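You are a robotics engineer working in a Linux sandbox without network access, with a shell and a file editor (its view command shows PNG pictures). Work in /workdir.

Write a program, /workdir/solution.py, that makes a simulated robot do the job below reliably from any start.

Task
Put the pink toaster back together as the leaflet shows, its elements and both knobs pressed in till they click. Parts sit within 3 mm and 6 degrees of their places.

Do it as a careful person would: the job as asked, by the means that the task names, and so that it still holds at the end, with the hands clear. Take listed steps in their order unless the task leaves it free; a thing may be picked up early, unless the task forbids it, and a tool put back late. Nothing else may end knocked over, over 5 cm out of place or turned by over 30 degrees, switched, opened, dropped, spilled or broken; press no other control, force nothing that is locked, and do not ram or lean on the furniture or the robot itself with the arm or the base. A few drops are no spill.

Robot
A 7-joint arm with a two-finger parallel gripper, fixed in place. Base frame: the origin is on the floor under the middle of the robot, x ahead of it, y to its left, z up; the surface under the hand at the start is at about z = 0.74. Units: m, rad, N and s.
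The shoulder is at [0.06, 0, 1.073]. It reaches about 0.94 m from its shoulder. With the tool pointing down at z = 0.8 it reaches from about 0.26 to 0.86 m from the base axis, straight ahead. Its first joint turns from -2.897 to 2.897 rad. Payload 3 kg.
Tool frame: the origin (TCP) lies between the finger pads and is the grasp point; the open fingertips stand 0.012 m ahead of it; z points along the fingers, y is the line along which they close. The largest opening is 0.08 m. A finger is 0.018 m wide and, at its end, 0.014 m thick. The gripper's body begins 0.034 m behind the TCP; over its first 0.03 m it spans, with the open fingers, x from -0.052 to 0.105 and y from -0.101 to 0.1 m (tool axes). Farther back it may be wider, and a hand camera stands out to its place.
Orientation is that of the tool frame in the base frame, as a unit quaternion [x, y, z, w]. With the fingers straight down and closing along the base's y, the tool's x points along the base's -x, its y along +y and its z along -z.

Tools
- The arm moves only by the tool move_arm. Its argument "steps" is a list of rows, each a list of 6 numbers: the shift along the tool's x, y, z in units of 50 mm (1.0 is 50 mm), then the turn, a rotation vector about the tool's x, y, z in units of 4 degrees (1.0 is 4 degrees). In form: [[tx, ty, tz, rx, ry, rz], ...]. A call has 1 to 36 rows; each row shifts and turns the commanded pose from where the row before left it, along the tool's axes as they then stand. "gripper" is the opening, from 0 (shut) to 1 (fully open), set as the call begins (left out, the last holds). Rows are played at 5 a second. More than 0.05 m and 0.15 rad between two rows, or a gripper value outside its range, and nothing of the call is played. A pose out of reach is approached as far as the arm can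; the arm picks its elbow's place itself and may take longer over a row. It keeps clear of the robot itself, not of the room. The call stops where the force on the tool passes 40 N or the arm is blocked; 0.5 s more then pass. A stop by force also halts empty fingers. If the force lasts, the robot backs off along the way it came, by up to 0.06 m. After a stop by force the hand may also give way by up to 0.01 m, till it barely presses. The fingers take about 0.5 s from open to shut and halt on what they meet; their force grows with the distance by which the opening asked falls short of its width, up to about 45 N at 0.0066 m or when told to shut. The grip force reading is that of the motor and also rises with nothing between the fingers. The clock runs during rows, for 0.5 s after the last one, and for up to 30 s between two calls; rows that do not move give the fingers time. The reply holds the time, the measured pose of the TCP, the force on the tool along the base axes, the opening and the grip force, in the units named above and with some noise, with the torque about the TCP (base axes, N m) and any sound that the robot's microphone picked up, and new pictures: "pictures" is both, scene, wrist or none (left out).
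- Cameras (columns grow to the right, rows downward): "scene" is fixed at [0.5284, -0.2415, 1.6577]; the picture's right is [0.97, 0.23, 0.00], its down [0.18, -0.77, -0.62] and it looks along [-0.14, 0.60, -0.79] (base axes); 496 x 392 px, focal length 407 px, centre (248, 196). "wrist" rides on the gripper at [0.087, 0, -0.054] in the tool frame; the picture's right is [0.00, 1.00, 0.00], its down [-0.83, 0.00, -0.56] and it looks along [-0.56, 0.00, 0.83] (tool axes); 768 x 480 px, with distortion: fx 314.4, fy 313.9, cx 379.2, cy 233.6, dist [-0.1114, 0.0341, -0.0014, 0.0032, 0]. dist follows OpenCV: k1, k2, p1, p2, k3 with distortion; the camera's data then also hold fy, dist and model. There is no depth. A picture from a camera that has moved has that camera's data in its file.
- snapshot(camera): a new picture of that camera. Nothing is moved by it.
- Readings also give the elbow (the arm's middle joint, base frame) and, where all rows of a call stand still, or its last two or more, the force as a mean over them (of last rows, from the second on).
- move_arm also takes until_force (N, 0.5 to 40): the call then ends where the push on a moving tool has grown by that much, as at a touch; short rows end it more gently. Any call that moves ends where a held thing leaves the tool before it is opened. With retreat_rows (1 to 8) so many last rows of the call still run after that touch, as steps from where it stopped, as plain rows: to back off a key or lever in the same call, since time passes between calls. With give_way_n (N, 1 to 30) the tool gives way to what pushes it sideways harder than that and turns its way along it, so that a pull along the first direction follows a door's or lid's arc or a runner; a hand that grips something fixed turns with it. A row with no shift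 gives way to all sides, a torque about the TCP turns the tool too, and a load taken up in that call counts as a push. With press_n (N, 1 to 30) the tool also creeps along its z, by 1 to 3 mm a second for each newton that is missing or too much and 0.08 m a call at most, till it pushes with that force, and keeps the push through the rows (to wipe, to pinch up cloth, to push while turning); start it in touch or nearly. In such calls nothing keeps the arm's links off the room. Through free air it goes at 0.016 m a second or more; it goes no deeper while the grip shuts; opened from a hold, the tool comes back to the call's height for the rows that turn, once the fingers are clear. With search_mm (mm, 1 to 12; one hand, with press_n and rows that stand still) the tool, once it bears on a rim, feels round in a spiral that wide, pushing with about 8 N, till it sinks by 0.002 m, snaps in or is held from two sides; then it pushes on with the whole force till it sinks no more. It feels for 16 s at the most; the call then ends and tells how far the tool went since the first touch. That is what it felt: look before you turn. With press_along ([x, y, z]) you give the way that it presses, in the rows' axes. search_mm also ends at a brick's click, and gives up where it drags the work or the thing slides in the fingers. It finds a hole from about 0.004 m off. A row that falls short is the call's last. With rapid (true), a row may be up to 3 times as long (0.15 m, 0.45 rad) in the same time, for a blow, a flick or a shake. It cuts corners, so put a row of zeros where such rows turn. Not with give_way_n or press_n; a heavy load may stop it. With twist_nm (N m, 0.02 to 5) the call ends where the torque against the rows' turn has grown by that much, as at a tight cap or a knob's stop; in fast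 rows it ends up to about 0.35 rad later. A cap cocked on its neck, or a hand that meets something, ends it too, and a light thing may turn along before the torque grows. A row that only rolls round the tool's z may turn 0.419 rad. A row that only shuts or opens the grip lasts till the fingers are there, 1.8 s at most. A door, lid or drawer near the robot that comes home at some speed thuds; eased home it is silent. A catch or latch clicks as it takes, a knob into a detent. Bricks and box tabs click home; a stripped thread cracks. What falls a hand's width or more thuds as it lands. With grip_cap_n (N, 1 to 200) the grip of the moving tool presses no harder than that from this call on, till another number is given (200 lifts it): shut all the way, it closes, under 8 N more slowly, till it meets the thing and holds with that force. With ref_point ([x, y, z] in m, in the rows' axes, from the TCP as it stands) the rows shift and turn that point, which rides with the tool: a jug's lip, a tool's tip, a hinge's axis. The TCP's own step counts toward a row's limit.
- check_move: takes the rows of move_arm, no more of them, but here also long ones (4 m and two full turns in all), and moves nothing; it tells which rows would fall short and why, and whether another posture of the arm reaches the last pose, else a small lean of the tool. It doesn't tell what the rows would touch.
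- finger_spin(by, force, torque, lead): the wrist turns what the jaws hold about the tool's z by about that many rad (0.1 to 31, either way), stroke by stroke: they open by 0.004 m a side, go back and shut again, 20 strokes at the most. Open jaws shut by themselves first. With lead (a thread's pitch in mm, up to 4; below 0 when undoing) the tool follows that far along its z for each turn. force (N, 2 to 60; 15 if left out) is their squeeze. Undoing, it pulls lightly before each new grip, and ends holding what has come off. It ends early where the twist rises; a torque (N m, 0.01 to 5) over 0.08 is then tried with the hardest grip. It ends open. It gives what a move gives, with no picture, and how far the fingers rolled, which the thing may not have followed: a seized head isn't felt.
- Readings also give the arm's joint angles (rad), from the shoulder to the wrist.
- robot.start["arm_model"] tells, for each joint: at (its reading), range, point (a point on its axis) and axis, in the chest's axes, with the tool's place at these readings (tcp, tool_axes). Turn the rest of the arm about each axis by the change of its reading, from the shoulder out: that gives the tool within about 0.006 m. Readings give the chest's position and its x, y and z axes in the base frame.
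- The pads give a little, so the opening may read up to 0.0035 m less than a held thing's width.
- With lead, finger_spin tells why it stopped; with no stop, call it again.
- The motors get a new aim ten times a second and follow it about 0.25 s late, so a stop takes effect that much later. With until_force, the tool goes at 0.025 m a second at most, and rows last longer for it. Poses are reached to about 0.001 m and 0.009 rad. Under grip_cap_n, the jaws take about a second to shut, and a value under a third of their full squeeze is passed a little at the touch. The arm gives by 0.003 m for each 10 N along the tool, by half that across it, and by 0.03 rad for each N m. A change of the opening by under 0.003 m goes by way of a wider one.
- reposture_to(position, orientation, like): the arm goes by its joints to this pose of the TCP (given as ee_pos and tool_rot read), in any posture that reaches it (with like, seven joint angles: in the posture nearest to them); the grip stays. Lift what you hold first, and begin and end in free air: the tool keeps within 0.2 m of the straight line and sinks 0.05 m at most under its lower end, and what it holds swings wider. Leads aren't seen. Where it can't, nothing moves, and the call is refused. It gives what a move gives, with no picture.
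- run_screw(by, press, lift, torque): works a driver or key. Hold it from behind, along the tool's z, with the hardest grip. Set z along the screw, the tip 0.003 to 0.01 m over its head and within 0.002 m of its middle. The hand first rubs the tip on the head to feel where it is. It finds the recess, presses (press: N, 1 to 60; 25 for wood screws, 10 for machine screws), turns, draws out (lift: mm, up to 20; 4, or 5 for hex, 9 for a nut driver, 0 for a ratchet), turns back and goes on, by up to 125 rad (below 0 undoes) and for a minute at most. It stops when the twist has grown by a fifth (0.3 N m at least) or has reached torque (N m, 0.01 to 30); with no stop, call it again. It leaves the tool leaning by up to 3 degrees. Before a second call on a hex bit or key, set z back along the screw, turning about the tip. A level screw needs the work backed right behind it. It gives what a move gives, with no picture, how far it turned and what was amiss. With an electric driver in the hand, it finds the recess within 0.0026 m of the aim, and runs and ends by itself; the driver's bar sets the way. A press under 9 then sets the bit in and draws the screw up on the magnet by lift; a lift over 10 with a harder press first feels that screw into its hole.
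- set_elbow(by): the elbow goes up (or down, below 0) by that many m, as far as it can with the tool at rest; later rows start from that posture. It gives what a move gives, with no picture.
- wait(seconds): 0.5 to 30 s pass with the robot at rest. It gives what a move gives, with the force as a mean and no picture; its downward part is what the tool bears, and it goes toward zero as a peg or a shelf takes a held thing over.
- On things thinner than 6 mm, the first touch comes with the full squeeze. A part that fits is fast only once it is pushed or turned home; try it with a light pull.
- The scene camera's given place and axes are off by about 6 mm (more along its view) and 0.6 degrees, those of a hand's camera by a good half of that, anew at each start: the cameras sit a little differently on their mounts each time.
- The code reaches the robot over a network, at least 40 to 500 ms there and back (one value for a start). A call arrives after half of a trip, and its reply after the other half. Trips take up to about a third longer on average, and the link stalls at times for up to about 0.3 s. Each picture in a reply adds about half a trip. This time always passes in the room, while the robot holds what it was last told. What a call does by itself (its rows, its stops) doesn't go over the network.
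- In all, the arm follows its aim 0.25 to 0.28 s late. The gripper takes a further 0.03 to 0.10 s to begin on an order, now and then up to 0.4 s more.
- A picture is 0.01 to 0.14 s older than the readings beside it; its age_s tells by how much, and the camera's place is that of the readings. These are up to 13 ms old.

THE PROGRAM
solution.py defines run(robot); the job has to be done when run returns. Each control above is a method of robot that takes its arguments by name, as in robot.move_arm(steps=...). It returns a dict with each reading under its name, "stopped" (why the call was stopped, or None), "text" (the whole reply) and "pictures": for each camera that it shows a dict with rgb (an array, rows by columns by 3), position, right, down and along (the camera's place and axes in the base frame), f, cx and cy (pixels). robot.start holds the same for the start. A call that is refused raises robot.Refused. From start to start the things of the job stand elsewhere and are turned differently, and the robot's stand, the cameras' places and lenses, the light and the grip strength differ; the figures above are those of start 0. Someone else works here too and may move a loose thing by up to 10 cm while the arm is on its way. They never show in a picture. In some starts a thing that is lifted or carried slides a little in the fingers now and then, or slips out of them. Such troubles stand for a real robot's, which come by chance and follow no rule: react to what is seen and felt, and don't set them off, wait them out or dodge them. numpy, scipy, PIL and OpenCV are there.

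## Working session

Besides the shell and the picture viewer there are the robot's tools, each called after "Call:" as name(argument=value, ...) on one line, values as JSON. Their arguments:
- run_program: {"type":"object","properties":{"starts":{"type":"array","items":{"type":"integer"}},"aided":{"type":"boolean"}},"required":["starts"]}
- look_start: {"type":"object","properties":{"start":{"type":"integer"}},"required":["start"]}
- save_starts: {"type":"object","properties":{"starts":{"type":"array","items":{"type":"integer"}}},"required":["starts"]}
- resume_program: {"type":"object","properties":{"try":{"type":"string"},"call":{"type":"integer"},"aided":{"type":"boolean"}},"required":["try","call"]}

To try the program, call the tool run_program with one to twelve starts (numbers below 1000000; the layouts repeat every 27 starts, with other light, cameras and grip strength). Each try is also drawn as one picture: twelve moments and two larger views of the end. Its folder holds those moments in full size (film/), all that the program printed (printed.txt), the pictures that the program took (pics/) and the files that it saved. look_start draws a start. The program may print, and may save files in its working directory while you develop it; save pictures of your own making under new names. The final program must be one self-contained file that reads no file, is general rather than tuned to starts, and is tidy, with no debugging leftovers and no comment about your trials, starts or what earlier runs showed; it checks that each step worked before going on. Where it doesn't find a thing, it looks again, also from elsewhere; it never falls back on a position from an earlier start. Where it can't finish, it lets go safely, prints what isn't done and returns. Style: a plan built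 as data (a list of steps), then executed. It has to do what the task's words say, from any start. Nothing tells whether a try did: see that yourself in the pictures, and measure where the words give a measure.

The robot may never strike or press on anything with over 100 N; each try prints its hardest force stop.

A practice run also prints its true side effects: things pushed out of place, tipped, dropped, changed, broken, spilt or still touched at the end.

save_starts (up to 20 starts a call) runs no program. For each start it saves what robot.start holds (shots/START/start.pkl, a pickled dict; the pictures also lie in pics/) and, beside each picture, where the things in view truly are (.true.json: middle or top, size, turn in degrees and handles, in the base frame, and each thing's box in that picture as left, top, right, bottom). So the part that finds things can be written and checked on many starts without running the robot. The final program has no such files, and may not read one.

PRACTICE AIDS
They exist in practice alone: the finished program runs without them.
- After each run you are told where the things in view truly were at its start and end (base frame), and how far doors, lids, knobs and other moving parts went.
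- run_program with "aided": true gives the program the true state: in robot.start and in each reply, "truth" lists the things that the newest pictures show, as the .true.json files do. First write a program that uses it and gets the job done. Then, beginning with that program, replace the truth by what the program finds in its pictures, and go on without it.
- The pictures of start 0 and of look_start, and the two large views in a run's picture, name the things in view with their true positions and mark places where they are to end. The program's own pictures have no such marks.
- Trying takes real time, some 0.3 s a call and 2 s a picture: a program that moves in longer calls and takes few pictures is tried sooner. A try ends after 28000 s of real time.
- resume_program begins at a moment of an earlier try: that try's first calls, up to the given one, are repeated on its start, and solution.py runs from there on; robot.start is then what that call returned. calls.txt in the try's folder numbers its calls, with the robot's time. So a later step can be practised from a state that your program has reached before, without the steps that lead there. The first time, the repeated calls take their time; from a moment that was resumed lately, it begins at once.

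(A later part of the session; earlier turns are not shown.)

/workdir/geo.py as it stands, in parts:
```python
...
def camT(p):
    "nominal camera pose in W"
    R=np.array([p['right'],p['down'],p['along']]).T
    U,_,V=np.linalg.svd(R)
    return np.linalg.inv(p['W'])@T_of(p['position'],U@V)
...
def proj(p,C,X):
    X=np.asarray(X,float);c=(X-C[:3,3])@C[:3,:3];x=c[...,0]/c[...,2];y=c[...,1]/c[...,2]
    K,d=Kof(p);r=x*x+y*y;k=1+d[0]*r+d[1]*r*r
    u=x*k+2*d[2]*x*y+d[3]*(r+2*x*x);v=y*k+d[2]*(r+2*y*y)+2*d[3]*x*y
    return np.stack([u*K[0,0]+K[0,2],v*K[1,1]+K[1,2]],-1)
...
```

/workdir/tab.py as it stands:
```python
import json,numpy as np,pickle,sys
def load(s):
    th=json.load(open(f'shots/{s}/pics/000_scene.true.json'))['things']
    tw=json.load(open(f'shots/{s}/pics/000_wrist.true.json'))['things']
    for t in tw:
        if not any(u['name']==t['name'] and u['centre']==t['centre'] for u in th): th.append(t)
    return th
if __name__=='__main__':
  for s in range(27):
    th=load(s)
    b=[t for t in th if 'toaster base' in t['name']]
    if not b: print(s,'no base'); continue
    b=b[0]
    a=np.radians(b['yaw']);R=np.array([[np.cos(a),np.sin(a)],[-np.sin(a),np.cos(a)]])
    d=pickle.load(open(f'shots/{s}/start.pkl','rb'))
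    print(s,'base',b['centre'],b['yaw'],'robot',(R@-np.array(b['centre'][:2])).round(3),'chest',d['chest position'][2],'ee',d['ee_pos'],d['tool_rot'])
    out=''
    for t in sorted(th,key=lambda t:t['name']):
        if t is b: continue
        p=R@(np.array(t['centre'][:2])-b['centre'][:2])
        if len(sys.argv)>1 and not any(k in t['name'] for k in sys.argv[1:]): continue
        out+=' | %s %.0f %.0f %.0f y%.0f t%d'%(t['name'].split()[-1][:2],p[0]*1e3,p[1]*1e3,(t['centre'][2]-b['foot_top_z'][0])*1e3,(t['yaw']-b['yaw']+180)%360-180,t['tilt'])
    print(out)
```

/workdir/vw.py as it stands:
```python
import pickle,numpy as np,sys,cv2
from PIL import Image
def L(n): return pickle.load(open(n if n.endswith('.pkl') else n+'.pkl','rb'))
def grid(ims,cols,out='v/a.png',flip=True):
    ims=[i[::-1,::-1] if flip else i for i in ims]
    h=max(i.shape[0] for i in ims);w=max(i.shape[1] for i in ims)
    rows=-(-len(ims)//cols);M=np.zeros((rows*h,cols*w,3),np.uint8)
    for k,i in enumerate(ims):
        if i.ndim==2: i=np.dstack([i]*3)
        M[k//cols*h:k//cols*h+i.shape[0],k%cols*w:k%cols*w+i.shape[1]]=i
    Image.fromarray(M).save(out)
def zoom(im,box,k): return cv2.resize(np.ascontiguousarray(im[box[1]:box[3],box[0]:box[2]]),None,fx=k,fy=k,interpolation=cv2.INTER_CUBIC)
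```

View /workdir/start0/pics/000_scene.png

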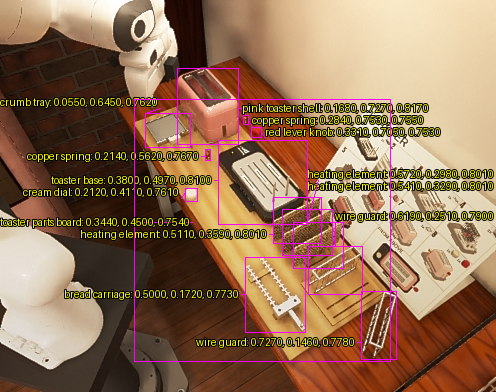

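View /workdir/start0/pics/000_wrist.png

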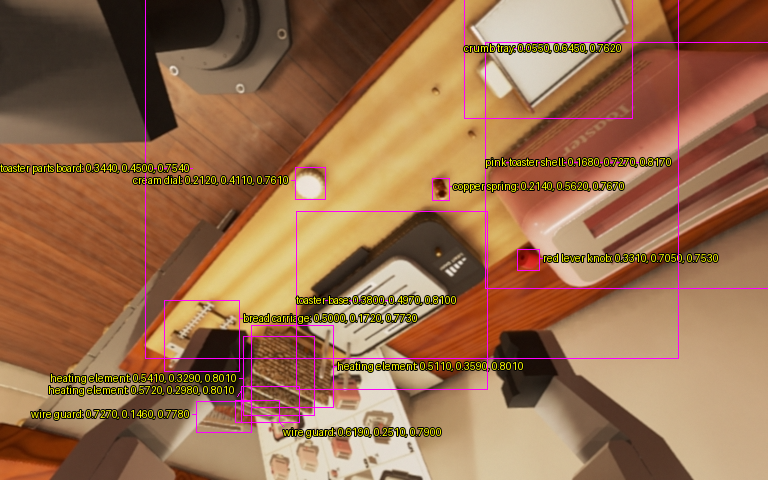

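```bash
cd /workdir; ls shots/0 shots/0/pics; python3 tab.py | cut -c1-900; cat runs/009_start2/log.txt | tail -60
```

```text
shots/0:
pics
start.pkl

shots/0/pics:
000_scene.json
000_scene.png
000_scene.true.json
000_wrist.json
000_wrist.png
000_wrist.true.json
0 base [0.38, 0.497, 0.81] -45.0 robot [ 0.083 -0.62 ] chest 1.0729 ee [0.1398, 0.4891, 1.0463] [0.0, 1.0, 0.0, 0.0]
 | ca 315 -145 21 y0 t0 | sp -249 113 3 y155 t0 | sp -163 -71 15 y-163 t0 | di -58 -180 9 y72 t0 | tr -334 -125 10 y90 t0 | el 190 -5 49 y90 t3 | el 233 -5 49 y90 t3 | el 276 -5 49 y90 t3 | sh -313 13 65 y0 t0 | kn -182 112 1 y26 t90 | bo 8 -59 2 y0 t0 | gu 343 -5 38 y90 t0 | gu 494 -3 26 y123 t0
1 base [0.309, 0.567, 0.81] -45.0 robot [ 0.182 -0.619] chest 1.0729 ee [0.3699, 0.2928, 1.0793] [0.0, 1.0, 0.0, 0.0]
 | ca 315 -145 21 y0 t0 | sp -86 -162 15 y-155 t0 | di -127 105 -3 y81 t0 | tr -334 -124 10 y90 t0 | el 190 -4 49 y90 t3 | el 233 -5 49 y90 t3 | el 276 -4 49 y90 t3 | sh -313 14 65 y0 t0 | kn -23 -176 10 y-136 t0 | le 318 195 121 y0 t0 | bo 8 -57 2 y0 t0 | gu 342 -4 38 y90 t0 | gu 518 -9 1 y-23 t90
2 base [0.62, 0.233, 0.81] -90.0 robot [ 0.233 -0.62 ] chest 1.0732 ee [0.516, 0.0466, 1.0031] [0.0, 1.0, 0.0, 0.0]
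 | ca 315 -145 21 y0 t0 | sp -158 -6 15 y177 t0 | sp -30 -175 15 y128 t0 | di 151 -121 9 y164 t0 | tr -334 -125 10 y90 t0 | el 190 -5 49 y90 t3 | el 233 -5 49 y90 t3 | el 276 -5 49 y90 t3 | sh -312 13 65 y0 t0 | kn -125 -191 10 y-82 t0 | le 318 195 121 y0 t0 | bo 8 -58 2 y0 t0 | gu 343 -5 38 y90 t0 | gu 413 -5 38 y90 t0
3 base [0.67, 0.283, 0.81] -90.0 robot [ 0.283 -0.67 ] chest 1.073 ee [0.4439, 0.2341, 1.0382] [0.0, 1.0, 0.0, 0.0]
 | ca 315 -145 21 y0 t0 | sp -159 111 3 y-152 t0 | sp -114 -163 15 y153 t0 | di 12 -169 9 y-29 t0 | tr -334 -125 10 y90 t0 | el 190 -5 49 y90 t3 | el 233 -5 49 y90 t3 | el 276 -5 49 y90 t3 | sh -312 13 65 y0 t0 | kn -180 -196 10 y78 t0 | bo 8 -58 2 y0 t0 | gu 343 -5 38 y90 t0 | gu 413 -5 38 y90 t0
4 no base
5 no base
6 no base
7 base [0.309, 0.497, 0.81] -45.0 robot [ 0.133 -0.57 ] chest 1.073 ee [0.3704, 0.3548, 1.063] [0.0, 1.0, 0.0, 0.0]
 | ca 315 -145 21 y0 t0 | sp -164 8 15 y-67 t0 | sp -203 -122 15 y178 t0 | di -41 -185 9 y35 t0 | tr -334 -124 10 y90 t0 | el 190 -5 49 y90 t3 | el 233 -5 49 y90 t3 | el 276 -5 49 y90 t3 | sh -312 13 65 y0 t0 | kn -9 107 -2 y51 t0 | le 311 202 121 y0 t0 | bo 8 -58 2 y0 t0 | gu 509 -4 26 y-95 t0 | gu 414 -5 38 y90 t0
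8 base [0.57, 0.283, 0.81] -90.0 robot [ 0.283 -0.57 ] chest 1.073 ee [0.3878, 0.2818, 1.0753] [0.0, 1.0, 0.0, 0.0]
 | ca 315 -145 21 y0 t0 | sp -164 -107 15 y-102 t0 | sp -52 -170 15 y8 t0 | di -154 -162 9 y5 t0 | tr -334 -125 10 y90 t0 | el 190 -5 49 y90 t3 | el 233 -5 49 y90 t3 | el 276 -5 49 y90 t3 | sh -312 13 65 y0 t0 | kn 75 -167 10 y-121 t0 | bo 8 -58 2 y0 t0 | gu 343 -5 38 y90 t0 | gu 506 -31 1 y-104 t90
9 no base
10 base [0.345, 0.532, 0.81] -45.0 robot [ 0.132 -0.62 ] chest 1.0729 ee [0.3431, 0.4423, 1.0869] [0.0, 1.0, 0.0, 0.0]
 | ca 315 -145 21 y0 t0 | sp -167 -115 15 y-2 t0 | sp -122 -151 15 y-16 t0 | di -94 -197 9 y-116 t0 | tr -334 -125 10 y90 t0 | el 190 -6 49 y90 t3 | el 233 -5 49 y90 t3 | el 275 -5 49 y90 t3 | sh -313 13 65 y0 t0 | kn 45 -195 10 y-168 t0 | le 317 194 121 y0 t0 | bo 7 -58 2 y0 t0 | gu 490 -23 26 y-75 t0 | gu 412 -5 38 y90 t0
11 no base
12 base [0.309, 0.497, 0.81] -45.0 robot [ 0.133 -0.57 ] chest 1.0728 ee [0.0724, 0.3952, 1.0542] [0.0, 1.0, 0.001, -0.001]
 | ca 315 -145 21 y0 t0 | sp -170 -42 15 y-168 t0 | sp -159 -8 15 y-26 t0 | di -143 -165 9 y-91 t0 | tr -334 -124 10 y90 t0 | el 190 -5 49 y90 t3 | el 233 -5 49 y90 t3 | el 276 -5 49 y90 t3 | sh -312 13 65 y0 t0 | kn -35 -165 10 y-10 t0 | bo 8 -58 2 y0 t0 | gu 343 -5 38 y90 t0 | gu 500 -121 1 y80 t90
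13 base [0.62, 0.233, 0.81] -90.0 robot [ 0.233 -0.62 ] chest 1.0729 ee [0.3615, 0.3236, 1.0683] [0.0, 1.0, 0.0, 0.0]
 | ca 315 -145 21 y0 t0 | sp 78 -196 15 y57 t0 | sp -165 -150 15 y-23 t0 | di -19 -194 9 y169 t0 | tr -334 -125 10 y90 t0 | el 190 -5 49 y90 t3 | el 233 -5 49 y90 t3 | el 276 -5 49 y90 t3 | sh -312 13 65 y0 t0 | kn -82 -191 10 y103 t0 | bo 8 -58 2 y0 t0 | gu 510 15 1 y-101 t90 | gu 413 -5 38 y90 t0
14 no base
15 no base
16 base [0.309, 0.567, 0.81] -45.0 robot [ 0.182 -0.619] chest 1.0731 ee [0.4443, 0.3133, 1.0927] [0.0, 1.0, 0.0, 0.0]
 | ca 315 -145 21 y0 t0 | sp -161 -21 15 y-94 t0 | sp -46 103 3 y-42 t0 | di -174 -66 9 y178 t0 | tr -334 -124 10 y90 t0 | el 190 -4 49 y90 t3 | el 233 -5 49 y90 t3 | el 276 -4 49 y90 t3 | sh -313 14 65 y0 t0 | kn -13 -169 10 y-109 t0 | le 318 195 121 y0 t0 | bo 8 -57 2 y0 t0 | gu 342 -4 38 y90 t0 | gu 506 -11 32 y6 t6
17 base [0.309, 0.426, 0.81] -45.0 robot [ 0.083 -0.52 ] chest 1.073 ee [0.3702, 0.4198, 1.0242] [0.0, 1.0, 0.0, 0.0]
 | ca 315 -145 21 y0 t0 | sp -122 -95 15 y-14 t0 | sp -183 21 15 y157 t0 | di -218 -177 9 y-71 t0 | tr -334 -124 10 y90 t0 | el 190 -5 49 y90 t3 | el 233 -5 49 y90 t3 | el 276 -5 49 y90 t3 | sh -312 13 65 y0 t0 | kn -58 -180 10 y-13 t0 | le 318 195 121 y0 t0 | bo 8 -57 2 y0 t0 | gu 343 -5 38 y90 t0 | gu 413 -4 38 y90 t0
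18 base [0.309, 0.567, 0.81] -45.0 robot [ 0.182 -0.619] chest 1.0729 ee [-0.0165, 0.3994, 1.0203] [0.0, 1.0, 0.0, 0.0]
 | ca 315 -145 21 y0 t0 | sp -164 -1 15 y-87 t0 | sp 8 -165 15 y-168 t0 | di -168 -93 9 y0 t0 | tr -334 -124 10 y90 t0 | el 190 -4 49 y90 t3 | el 233 -5 49 y90 t3 | el 276 -4 49 y90 t3 | sh -313 14 65 y0 t0 | kn -142 -199 10 y88 t0 | bo 8 -57 2 y0 t0 | gu 342 -4 38 y90 t0 | gu 516 -48 1 y-59 t90
19 no base
20 base [0.309, 0.426, 0.81] -45.0 robot [ 0.083 -0.52 ] chest 1.0731 ee [-0.0111, 0.5043, 1.0028] [0.0, 1.0, 0.0, 0.0]
 | ca 315 -145 21 y0 t0 | sp -171 54 15 y-119 t0 | sp -160 98 3 y-143 t0 | di -169 -118 9 y-26 t0 | tr -334 -124 10 y90 t0 | el 190 -5 49 y90 t3 | el 233 -5 49 y90 t3 | el 276 -5 49 y90 t3 | sh -312 13 65 y0 t0 | kn 153 -124 10 y-21 t0 | bo 8 -57 2 y0 t0 | gu 343 -5 38 y90 t0 | gu 521 -35 1 y-137 t90
21 no base
22 base [0.52, 0.183, 0.81] -90.0 robot [ 0.183 -0.52 ] chest 1.073 ee [0.3747, 0.4157, 1.0197] [0.0, 1.0, 0.0, 0.0]
 | ca 315 -145 21 y0 t0 | sp -227 -155 15 y0 t0 | sp -119 101 3 y-144 t0 | di -185 -155 9 y3 t0 | tr -334 -125 10 y90 t0 | el 190 -5 49 y90 t3 | el 233 -5 49 y90 t3 | el 276 -5 49 y90 t3 | sh -315 127 61 y-178 t7 | kn -114 -187 10 y50 t0 | bo 8 -58 2 y0 t0 | gu 343 -5 38 y90 t0 | gu 512 -99 1 y58 t90
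23 base [0.52, 0.283, 0.81] -90.0 robot [ 0.283 -0.52 ] chest 1.073 ee [0.4787, 0.0785, 1.0603] [0.0, 1.0, 0.0, 0.0]
 | ca 315 -145 21 y0 t0 | sp 36 -170 15 y-134 t0 | sp -181 3 15 y41 t0 | di -135 -111 9 y-96 t0 | tr -334 -125 10 y90 t0 | el 190 -5 49 y90 t3 | el 233 -5 49 y90 t3 | el 276 -5 49 y90 t3 | sh -312 13 65 y0 t0 | kn 81 -180 10 y86 t0 | le 324 198 121 y1 t0 | bo 8 -58 2 y0 t0 | gu 343 -5 38 y90 t0 | gu 413 -5 38 y90 t0
24 base [0.52, 0.283, 0.81] -90.0 robot [ 0.283 -0.52 ] chest 1.073 ee [0.3561, 0.3296, 1.0346] [0.0, 1.0, 0.0, 0.0]
 | ca 315 -145 21 y0 t0 | sp -208 110 3 y-180 t0 | sp 3 -186 15 y-14 t0 | di 141 -138 9 y-149 t0 | tr -334 -125 10 y90 t0 | el 190 -5 49 y90 t3 | el 233 -5 49 y90 t3 | el 276 -5 49 y90 t3 | sh -312 13 65 y0 t0 | kn -146 -123 10 y-31 t0 | bo 8 -58 2 y0 t0 | gu 492 4 26 y-111 t0 | gu 413 -5 38 y90 t0
25 base [0.309, 0.567, 0.81] -45.0 robot [ 0.182 -0.619] chest 1.073 ee [0.3615, 0.4274, 1.0658] [0.0, 1.0, 0.0, 0.0]
 | ca 315 -145 21 y0 t0 | sp -170 17 15 y-157 t0 | sp -170 -180 15 y-88 t0 | di -127 -169 9 y-20 t0 | tr -334 -124 10 y90 t0 | el 190 -4 49 y90 t3 | el 233 -5 49 y90 t3 | el 276 -4 49 y90 t3 | sh -313 14 65 y0 t0 | kn -66 -195 10 y31 t0 | le 318 195 121 y0 t0 | bo 8 -57 2 y0 t0 | gu 342 -4 38 y90 t0 | gu 413 -4 38 y90 t0
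26 no base
50 insert [ 52.9 0.1 155.5] e [-0.7 0.1 0.5] [-0.2 0.1 -0. ] F [-0.5 -1.4 -0.5] w 0.0
51 grip [ 53. 0.1 155.5] e [-0.4 0.1 0.3] [-0.1 0.1 -0. ] F [ 0.1 -0. 0. ] w 23.9
52 [ 52.2 -0.5 195.7] e [-1.1 -0.6 0.4] [ 0.1 0. -0. ] F [-0.7 -0.4 0.2] w 23.9
[(([-308. , 9.6, 65. ]), -1, 0)] [(([63. , -0.4, 80. ]), 0, 2)]
54 travel [-274.7 -132.3 101.4] e [ 1.3 -0.1 35.4] [ 0.3 -0.3 -0.1] F [ 0.8 -0. 0.2] w 48.3 stopped in row 15: the force on the tool passed its limit at 40 N (the readings are from after the stop); the commanded pose is now the measured one
56 [-274.8 -132.1 101. ] e [ 1.2 0.1 85. ] [ 0.6 -0.3 -0.1] F [ 1.4 -1.8 3.2] w 48.3 stopped in row 1: TOUCH
57 grip [-274.7 -131.8 101.1] e [0.1 0.3 0.1] [-0. 0.2 -0.1] F [0.3 0.2 1.2] w 0.0
58 [-275.1 -126.3 93. ] e [ 0.9 5.9 27. ] [ 6.2 -0.4 -1.4] F [-1.2 2.1 -1.2] w 0.0 stopped in row 3: the force on the tool passed its limit at 43 N (the readings are from after the stop); the commanded pose is now the measured one
[(([-362. , -122.4, 10. ]), 90, 0)]
60 travel [ 20.4 -207.7 25.1] e [-3. -1.7 0.6] [-1.5 0.7 0.6] F [-0.4 0.2 -0.5] w 0.0
[(([-362. , -122.4, 10. ]), 90, 0)]
62 settle [ 21.6 -199. 24. ] e [-1.8 -1. -0.5] [-1. 0.5 0.1] F [-0.6 0.5 -0.9] w 0.0
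63 settle [ 23. -198.9 23.7] e [-1.1 -1.3 -0.7] [-0.7 0.3 0.2] F [-0.1 -0.1 0.1] w 0.0
64 settle [ 23.6 -198.1 23.9] e [-0.5 -0.7 -0.3] [-0.5 0.2 0.1] F [0. 0.7 0. ] w 0.0
65 slide [ 23.5 -100.1 23.4] e [ 0.1 0.9 -1.1] [-0.5 0.1 0.1] F [-0.3 -0.1 0.2] w 0.0
[(([-362. , -122.4, 10. ]), 90, 0)]
67 grip [ 23.6 -100.2 23.4] e [ 0.2 0.5 -0.8] [-0.4 0.2 0.1] F [-0.1 0.2 0.1] w 45.1
68 [ 24.1 -139.6 24.5] e [0.6 1. 0.6] [-0.3 0.1 -0. ] F [-0.6 0.9 0.4] w 45.1
69 [ 23.3 -139.8 26. ] e [-0.1 0.2 0. ] [-0.2 -0.2 0.1] F [0.2 0.2 0.9] w 0.0
70 push [ 24. -92.4 26.4] e [ 0.6 -0.4 0.4] [-0.2 -0.2 0.1] F [0.3 0.2 1.4] w 0.0
71 [ 22.2 -139.7 26.3] e [-1.2 0.3 0.3] [-0. -0.1 0.1] F [-0.5 -0.2 -0.4] w 0.0
[(([-362. , -122.4, 10. ]), 90, 0)]
73 travel [-125.1 -199. 66.5] e [-0.1 -0.6 -0.5] [ 0.1 -0. 0.1] F [-0. 0.3 -0.3] w 43.7
75 [-124.9 -198. 17.4] e [0.1 0.4 0.4] [ 0.1 -0. 0.1] F [0.7 0.5 0.8] w 43.7
76 grip [-124.9 -198.1 17.5] e [0.1 0.2 0.4] [ 0.1 -0. 0.1] F [ 0. -0.1 0. ] w 25.0
77 [-124.1 -199.5 67.7] e [ 0.9 -1.1 0.7] [ 0.1 -0. 0.1] F [-0.6 0.5 0.3] w 25.0
[(([-124. , -199.4, 60. ]), -82, 0)] [(([63. , -0.4, 80. ]), 0, 2)]
79 travel [188. -0.7 129. ] e [ 1.5 -0.7 0. ] [-0. 0. -0.1] F [-0.1 0.2 -1. ] w 25.0
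81 near [156.6 -0.1 128. ] e [ 0.1 -0.1 -1. ] [-0. 0. -0.1] F [-0.1 0.5 -0.5] w 25.0
82 settle [156.9 -1.2 113.2] e [ 0.4 -1.2 -0.8] [-0. 0. -0.1] F [-0.3 0. 0.1] w 25.0
83 settle [156.6 0.3 113.1] e [ 0.3 -0.2 -0.7] [-0. 0. -0.1] F [-0.7 0.6 -1. ] w 25.0
84 insert [155.6 0.2 98.6] e [-0.8 -0.2 1.6] [ 0.1 0.3 -0.1] F [-3.4 -0.6 1.2] w 25.0 {'heard': 'snap'}
[(([155. , -0.4, 91. ]), -82, 1)] [(([63. , -0.4, 82. ]), 0, 1)]
86 press [155.8 0. 97.6] e [-0.6 -0.4 12.6] [-0.2 0.2 -0. ] F [-1.4 -4.4 3.5] w 25.0 stopped in row 11: TOUCH
87 [155.8 0.1 97.6] e [0. 0.1 0. ] [0. 0. 0.] F [-1.8 -3.9 3.7] w 25.0
88 grip [155.7 0.1 97.7] e [-0.1 0.1 0.1] [ 0.2 -0.2 -0. ] F [-0.1 0.2 0.5] w 35.9
89 [185.8 0.5 116.1] e [ 0. 0.5 -1.5] [ 0.1 0. -0. ] F [ 0. 0.4 -0.9] w 35.9
[(([154. , -0.4, 95. ]), -82, 2)] [(([63. , -0.4, 80. ]), 0, 2)]
91 travel [ 151.4 -129.8 67.4] e [ 0.4 -1.4 1.4] [ 1.4 -0.9 0.2] F [-1.7 -1.7 10.6] w 52.0
93 [ 151.2 -129.7 68.4] e [ 0.2 -1.3 52.4] [ 1.2 -0.5 -0.1] F [-0. -3.2 3.8] w 52.0 stopped in row 1: TOUCH
94 grip [ 151.3 -129.9 69. ] e [ 0.1 -0.2 0.6] [-0.7 0.3 0. ] F [-0.6 -3.2 5.1] w 0.0
95 [ 151. -128. 64.7] e [-0. 0.4 -1.3] [-1.2 0.4 0.1] F [ 0.7 -0.7 -0.6] w 0.0
[(([ 151. , -128.4, 9. ]), 164, 0)]
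97 [-143.9 -20.1 115.4] e [-3.3 1.7 39.4] [-0.8 0.7 0. ] F [-0.4 0. 0. ] w 0.0 stopped in row 29: the force on the tool passed its limit at 40 N (the readings are from after the stop); the commanded pose is now the measured one
99 near [-142.6 -19.9 115.3] e [-32. 1.9 39.3] [-0.8 0.9 0.3] F [0.2 0.7 2.4] w 0.0 stopped in row 3: TOUCH
100 settle [-140.7 -20.5 103.8] e [-30.1 1.3 43.8] [-0.9 7.7 0.5] F [-1.3 -0.6 -1.9] w 0.0 stopped in row 6: the force on the tool passed its limit at 50 N (the readings are from after the stop); the commanded pose is now the measured one
101 settle [-117.9 -20.6 107.2] e [1.7 0.8 3.4] [ 0.5 -1.8 -0.1] F [ 0.4 -0. -0.6] w 0.0
102 settle [-113. -20.9 107. ] e [1. 1.1 2.2] [ 0.4 -1.2 -0.1] F [ 0.8 -0.4 0.1] w 0.0
103 settle [-110.8 -21. 107. ] e [1.2 1.3 1.5] [ 0.2 -0.9 -0.1] F [-0. -0.8 0.2] w 0.0
104 insert [-110.4 -21.5 104. ] e [ 1.3 0.4 60. ] [ 0.4 -0.1 -0. ] F [ 2. 0.2 -0.2] w 0.0 stopped in row 5: TOUCH
105 search [-102.8 -21.5 55.2] e [ 7.6 0. -48.8] [-0.2 8. 4.5] F [-0. -1.7 6. ] w 0.0 stopped in row 10: it sank and bears again, or is held from two sides; the commanded pose is now the measured one {'the tool went since the first touch': [-0.0001, -0.0069, -0.0459]}
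106 insert [-102.4 -21.1 55.2] e [ 0.4 0.4 11.2] [-0.1 -0.1 0.1] F [0. 0.3 0.3] w 0.0 stopped in row 3: TOUCH
107 search [-97.5 -19.4 43.2] e [ 4.9 1.7 -12. ] [-1.9 0.8 0.8] F [ 0.5 -2. 8.1] w 0.0 stopped in row 10: it sank and bears again, or is held from two sides; the commanded pose is now the measured one {'the tool went since the first touch': [0.0015, -0.0047, -0.012]}
108 insert [-97.3 -19.3 43.2] e [ 0.2 0.1 -0.8] [ 0.1 -0.1 -0.2] F [0. 0.5 0.9] w 0.0
[(([ 151. , -128.4, 9. ]), 164, 0)]
110 press [-97.2 -19. 43.1] e [ 0.2 0.4 11.3] [-0.2 -0. 0. ] F [ 0.5 -0.8 2.5] w 0.1 stopped in row 12: TOUCH
111 [-97.2 -19. 43.1] e [0. 0. 0.] [0. 0. 0.] F [ 0.8 -0.4 3.2] w 0.1
112 grip [-97.6 -18.5 43.4] e [-0.4 0.5 0.3] [ 0.3 -0. 0. ] F [-0.5 1.8 2.8] w 43.4
113 [-126.2 -19.8 62.2] e [ 1. -0.8 -0.9] [ 0.4 -0. 0.3] F [ 1.8 -0.9 0.5] w 43.9
[(([ 151. , -128.4, 9. ]), 164, 0)] [(([-325. , 11.6, 65. ]), 1, 0)]
```

```bash
cd /workdir; python3 -c "
from vw import *
grid([L('runs/004_start2/'+n)['rgb'] for n in ('base','base2','ca','gu','el','shell')],2,'v/a.png')
grid([L('runs/005_start2/'+n)['rgb'] for n in ('b1','b2','c1','k1','t1','g1')],2,'v/b.png')
"
```

```text
(no output)
```

View /workdir/v/a.png

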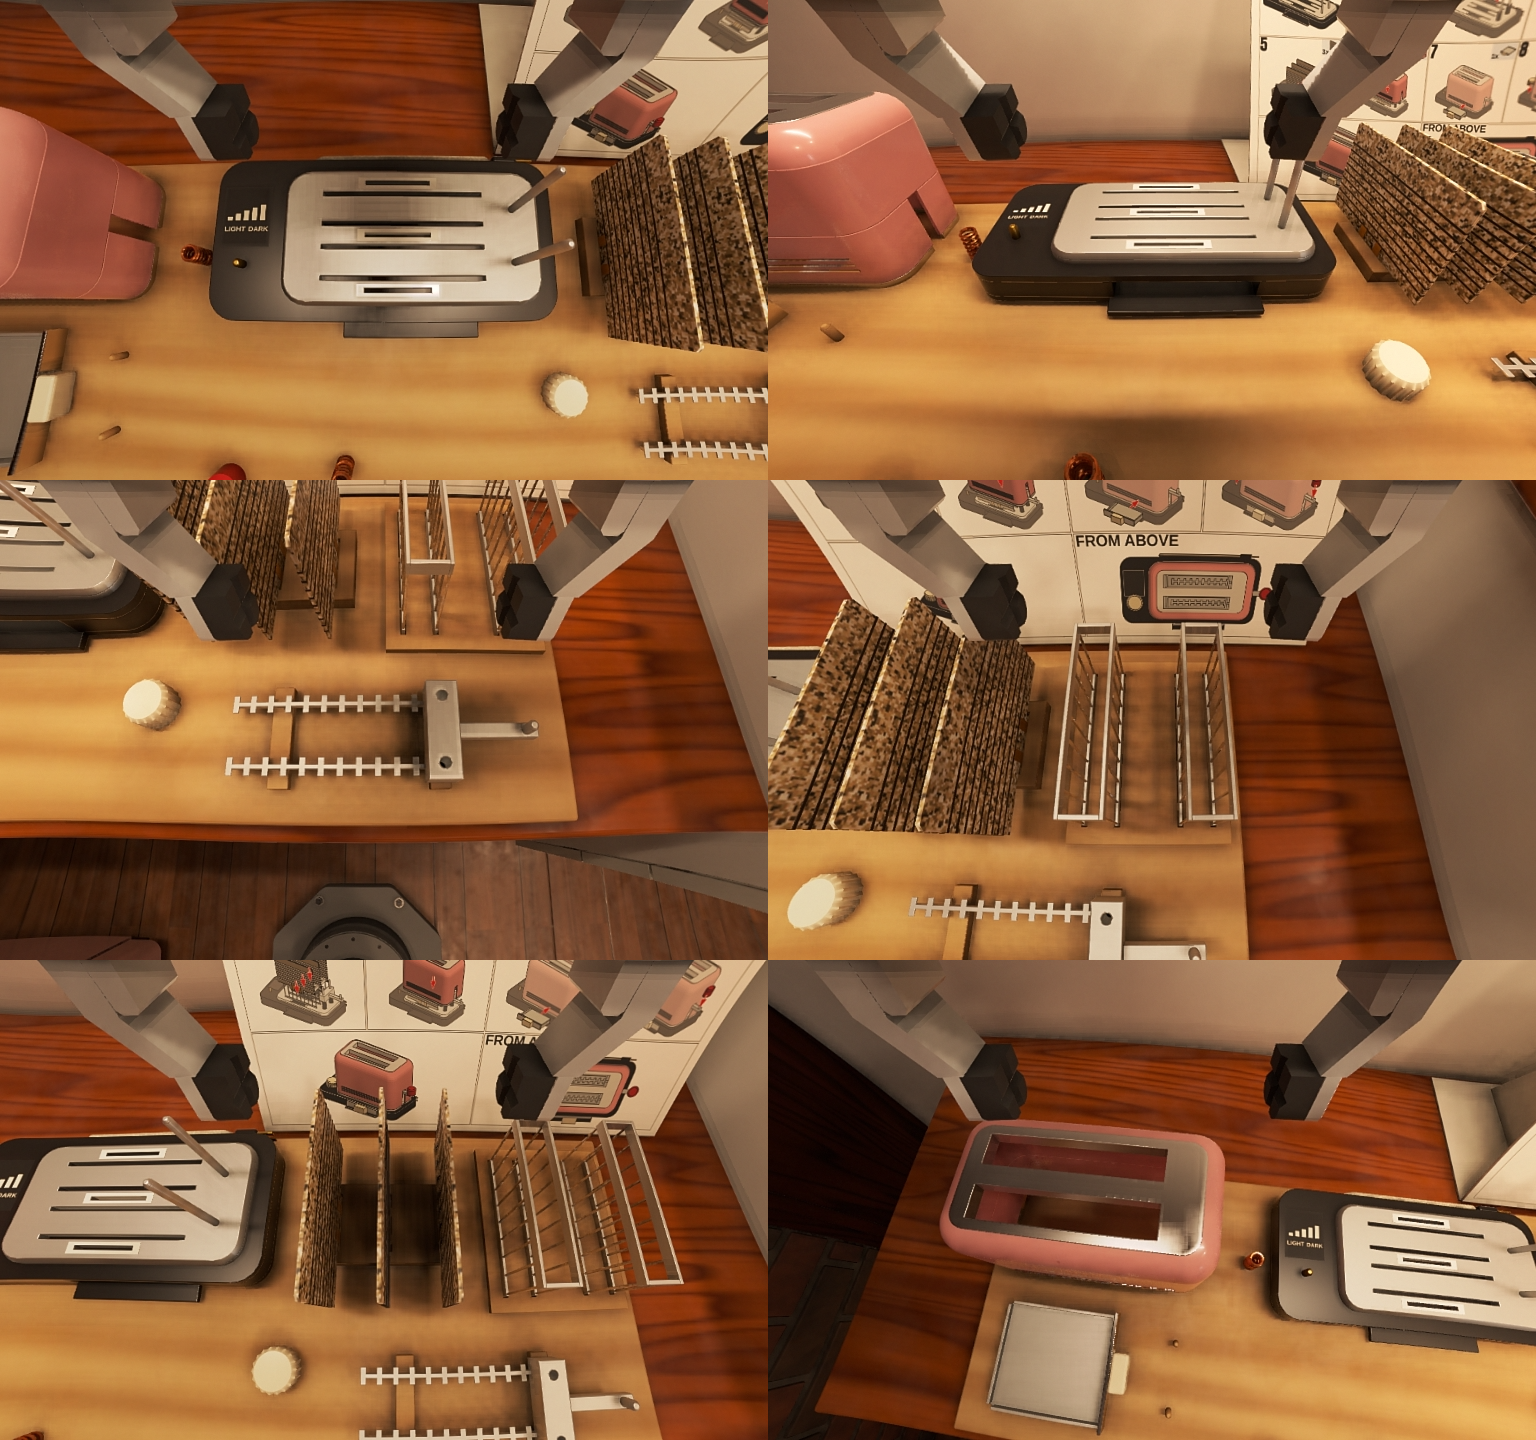

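View /workdir/v/b.png

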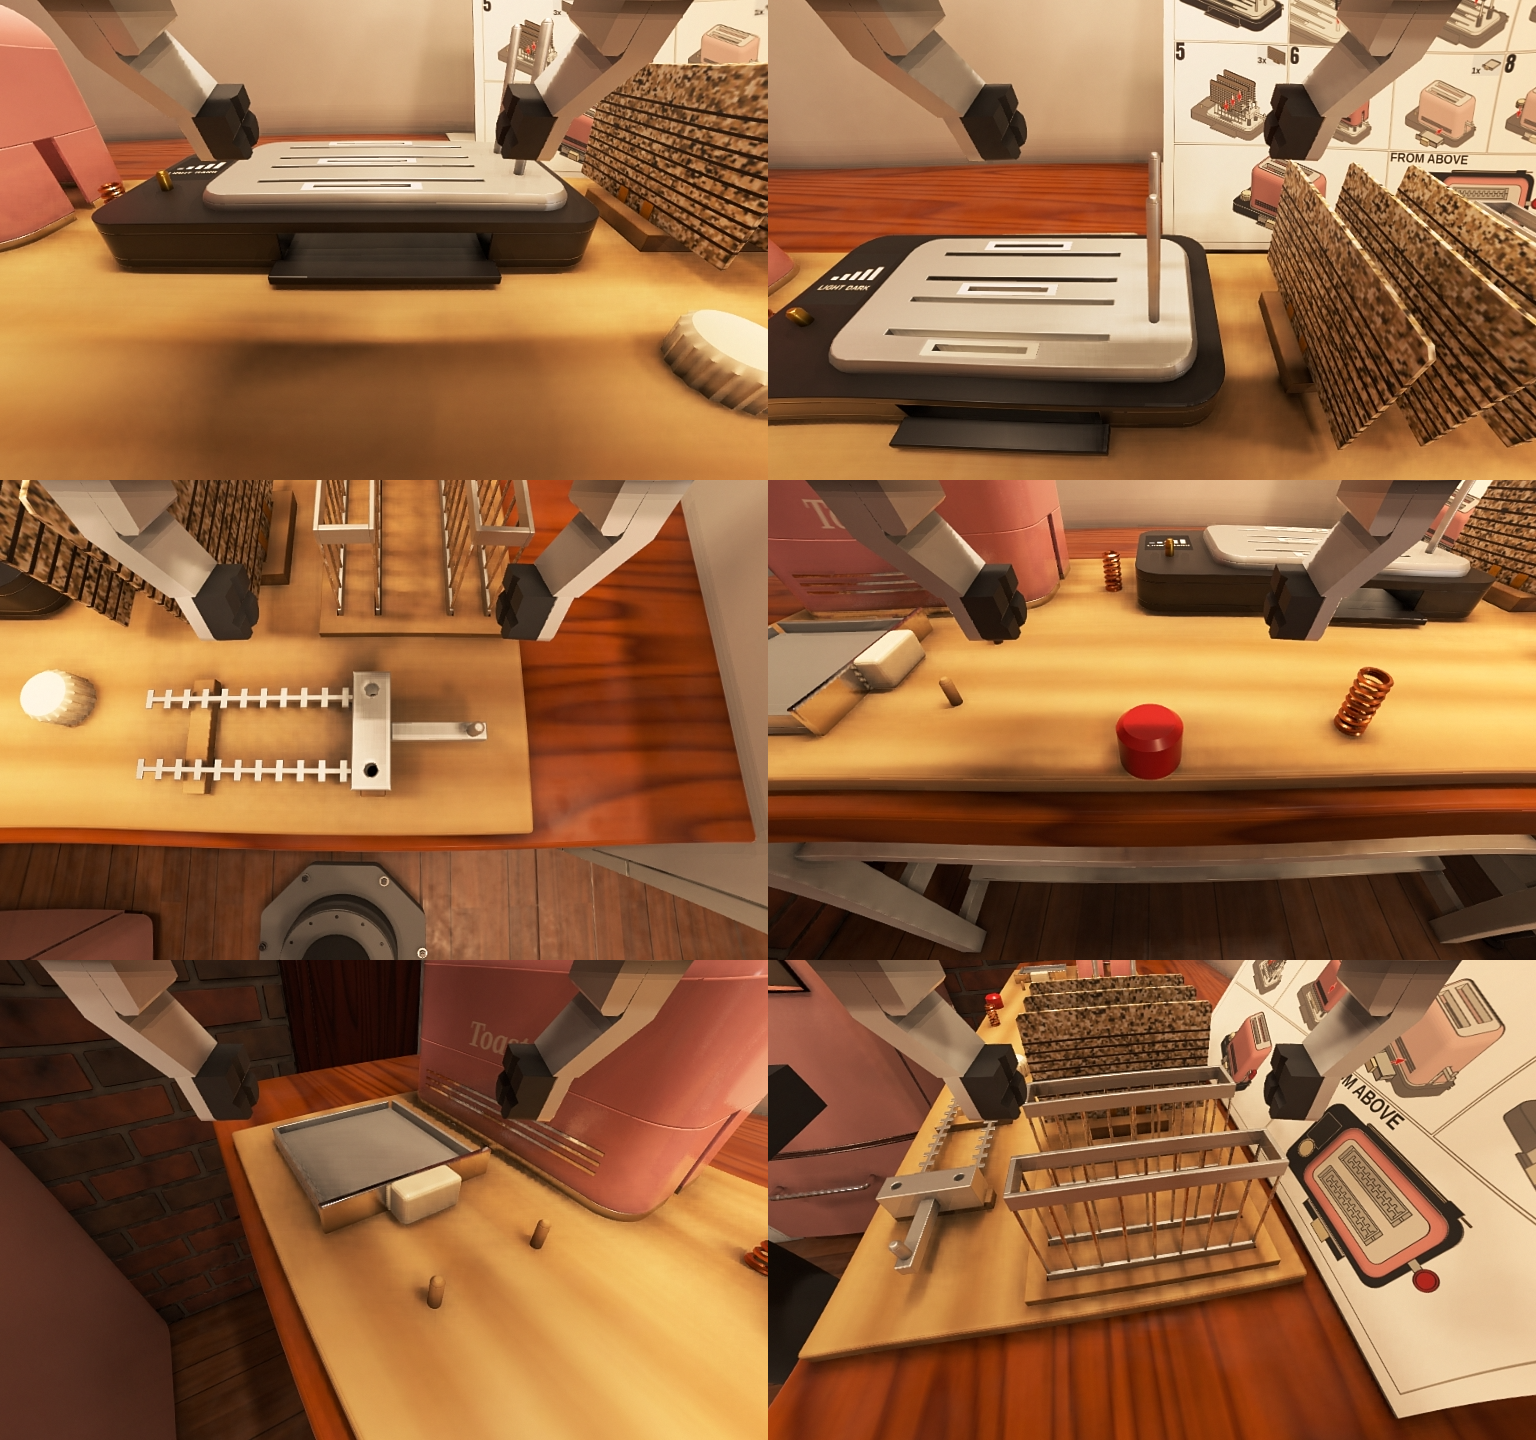

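```bash
cd /workdir; cat > m2.py <<'E'
from geo import *
import itertools
ims=[]
def boxes(im,p,C,T,bx,k,o):
    for b,col in bx:
        P=np.array(list(itertools.product(b[0:2],b[2:4],b[4:6])),float)
        X=(P@T[:3,:3].T+T[:3,3])/1e3
        uv=((proj(p,C,X)-o+.5)*k)
        for i in range(8):
            for j in range(i):
                if bin(i^j).count('1')==1: cv2.line(im,tuple(uv[i].round().astype(int)),tuple(uv[j].round().astype(int)),col,1,cv2.LINE_AA)
bx=[((-52,-25,-20,20,-80,-40),(0,255,0)),((-9,9,-14,14,-10,12),(0,255,255))]
for n in ('009_start2/h0','009_start2/h1','009_start2/h2','009_start2/h3','008_start2/h0','008_start2/h1'):
    p=L('runs/'+n);C=camT(p);T=p['T']
    c=proj(p,C,(T[:3,3]+T[:3,:3]@[20,0,-50])/1e3);o=(c-[75,75]).round().astype(int)
    big=cv2.copyMakeBorder(p['rgb'],200,200,200,200,0)
    im=zoom(big,(o[0]+200,o[1]+200,o[0]+350,o[1]+350),4)
    boxes(im,p,C,T,bx,4,o);ims.append(im)
    print(n,(np.linalg.inv(T)@[*C[:3,3]*1e3,1]).round())
grid(ims,3,flip=False)
E
python3 m2.py
```

```text
009_start2/h0 [  11.  357. -392.    1.]
009_start2/h1 [-236.  270. -392.    1.]
009_start2/h2 [ 259.  356. -293.    1.]
009_start2/h3 [ 112.  269. -444.    1.]
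008_start2/h0 [   3. -297. -341.    1.]
008_start2/h1 [ 295.    1. -342.    1.]
```

View /workdir/v/a.png

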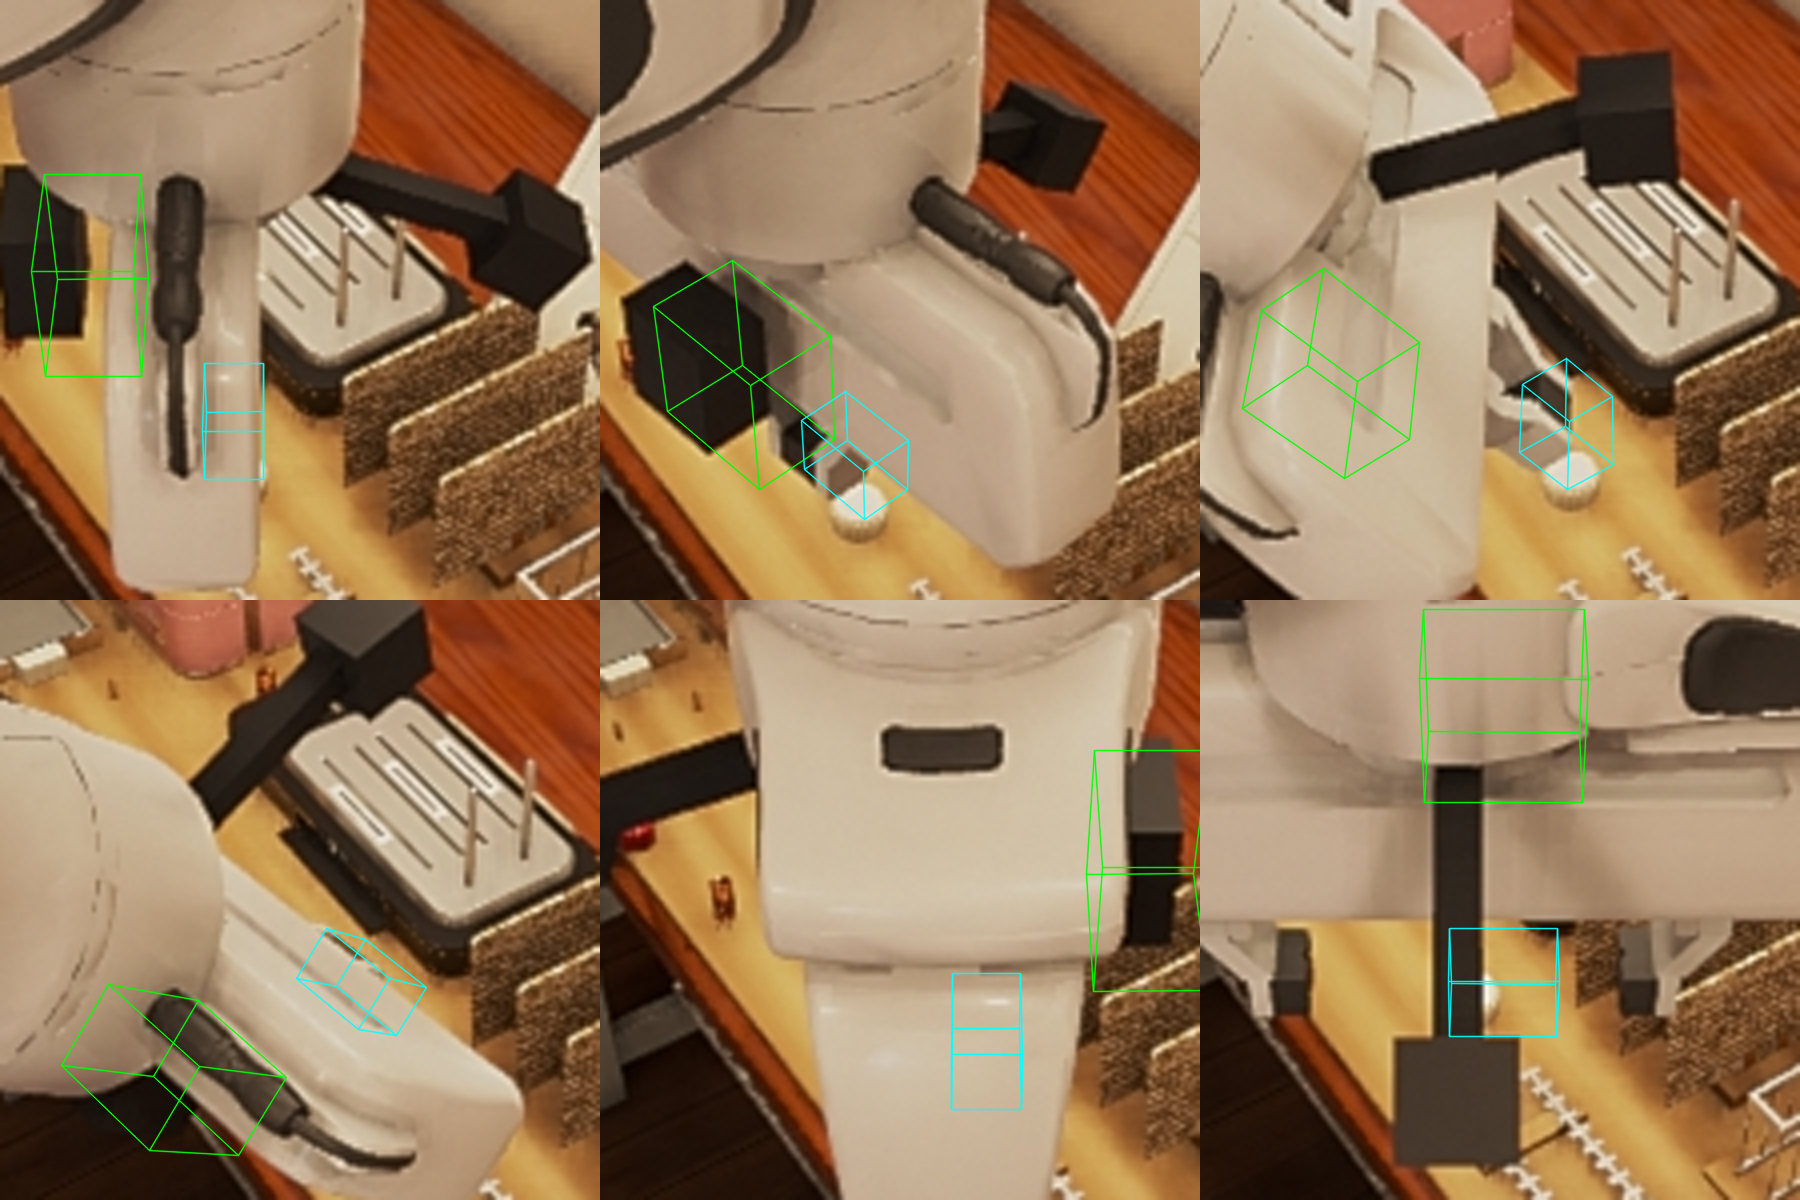

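```bash
cd /workdir; python3 -c "
from vw import *
S=[L(f'shots/{s}/start') for s in range(27)]
grid([S[s]['pictures']['scene']['rgb'] for s in (1,4,5,6,9,11,14,15,19,21,22,26)],4,'v/a.png',flip=False)
m=S[0]['arm_model'];print(m)
print(S[0].keys())
"
```

```text
{'at': [1.34687, -0.12654, 0.06091, 2.28289, 0.00925, 0.98541, 1.40237], 'range': [[-2.86234, 2.86234], [-1.72788, 1.72788], [-2.86234, 2.86234], [0.10472, 3.03687], [-2.86234, 2.86234], [-0.57596, 3.12414], [-3.64774, 2.07694]], 'point': [[0.06, 0.0, 0.0], [0.06, 0.0, 0.0], [0.0511, -0.0389, 0.3135], [0.0644, 0.0419, 0.3239], [0.125, 0.4024, 0.1803], [0.125, 0.4024, 0.1803], [0.1397, 0.4891, 0.0733]], 'axis': [[0.0, 0.0, 1.0], [-0.9751, 0.222, 0.0], [-0.028, -0.123, 0.992], [-0.9866, 0.1627, -0.0077], [0.1398, 0.8215, -0.5528], [-0.9858, 0.1677, 0.0], [0.0, -0.0003, -1.0]], 'slides': [False, False, False, False, False, False, False], 'tcp': [0.1397, 0.4891, -0.0267], 'tool_axes': [[-1.0, 0.0, 0.0], [0.0, 1.0, -0.0003], [0.0, -0.0003, -1.0]]}
dict_keys(['stopped', 'text', 'time_s', 'ee_pos', 'tool_rot', 'contact_force', 'torque', 'gripper_width', 'grip_force', 'joint angles', 'elbow', 'chest position', 'chest axes', 'pictures', 'arm_model'])
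```

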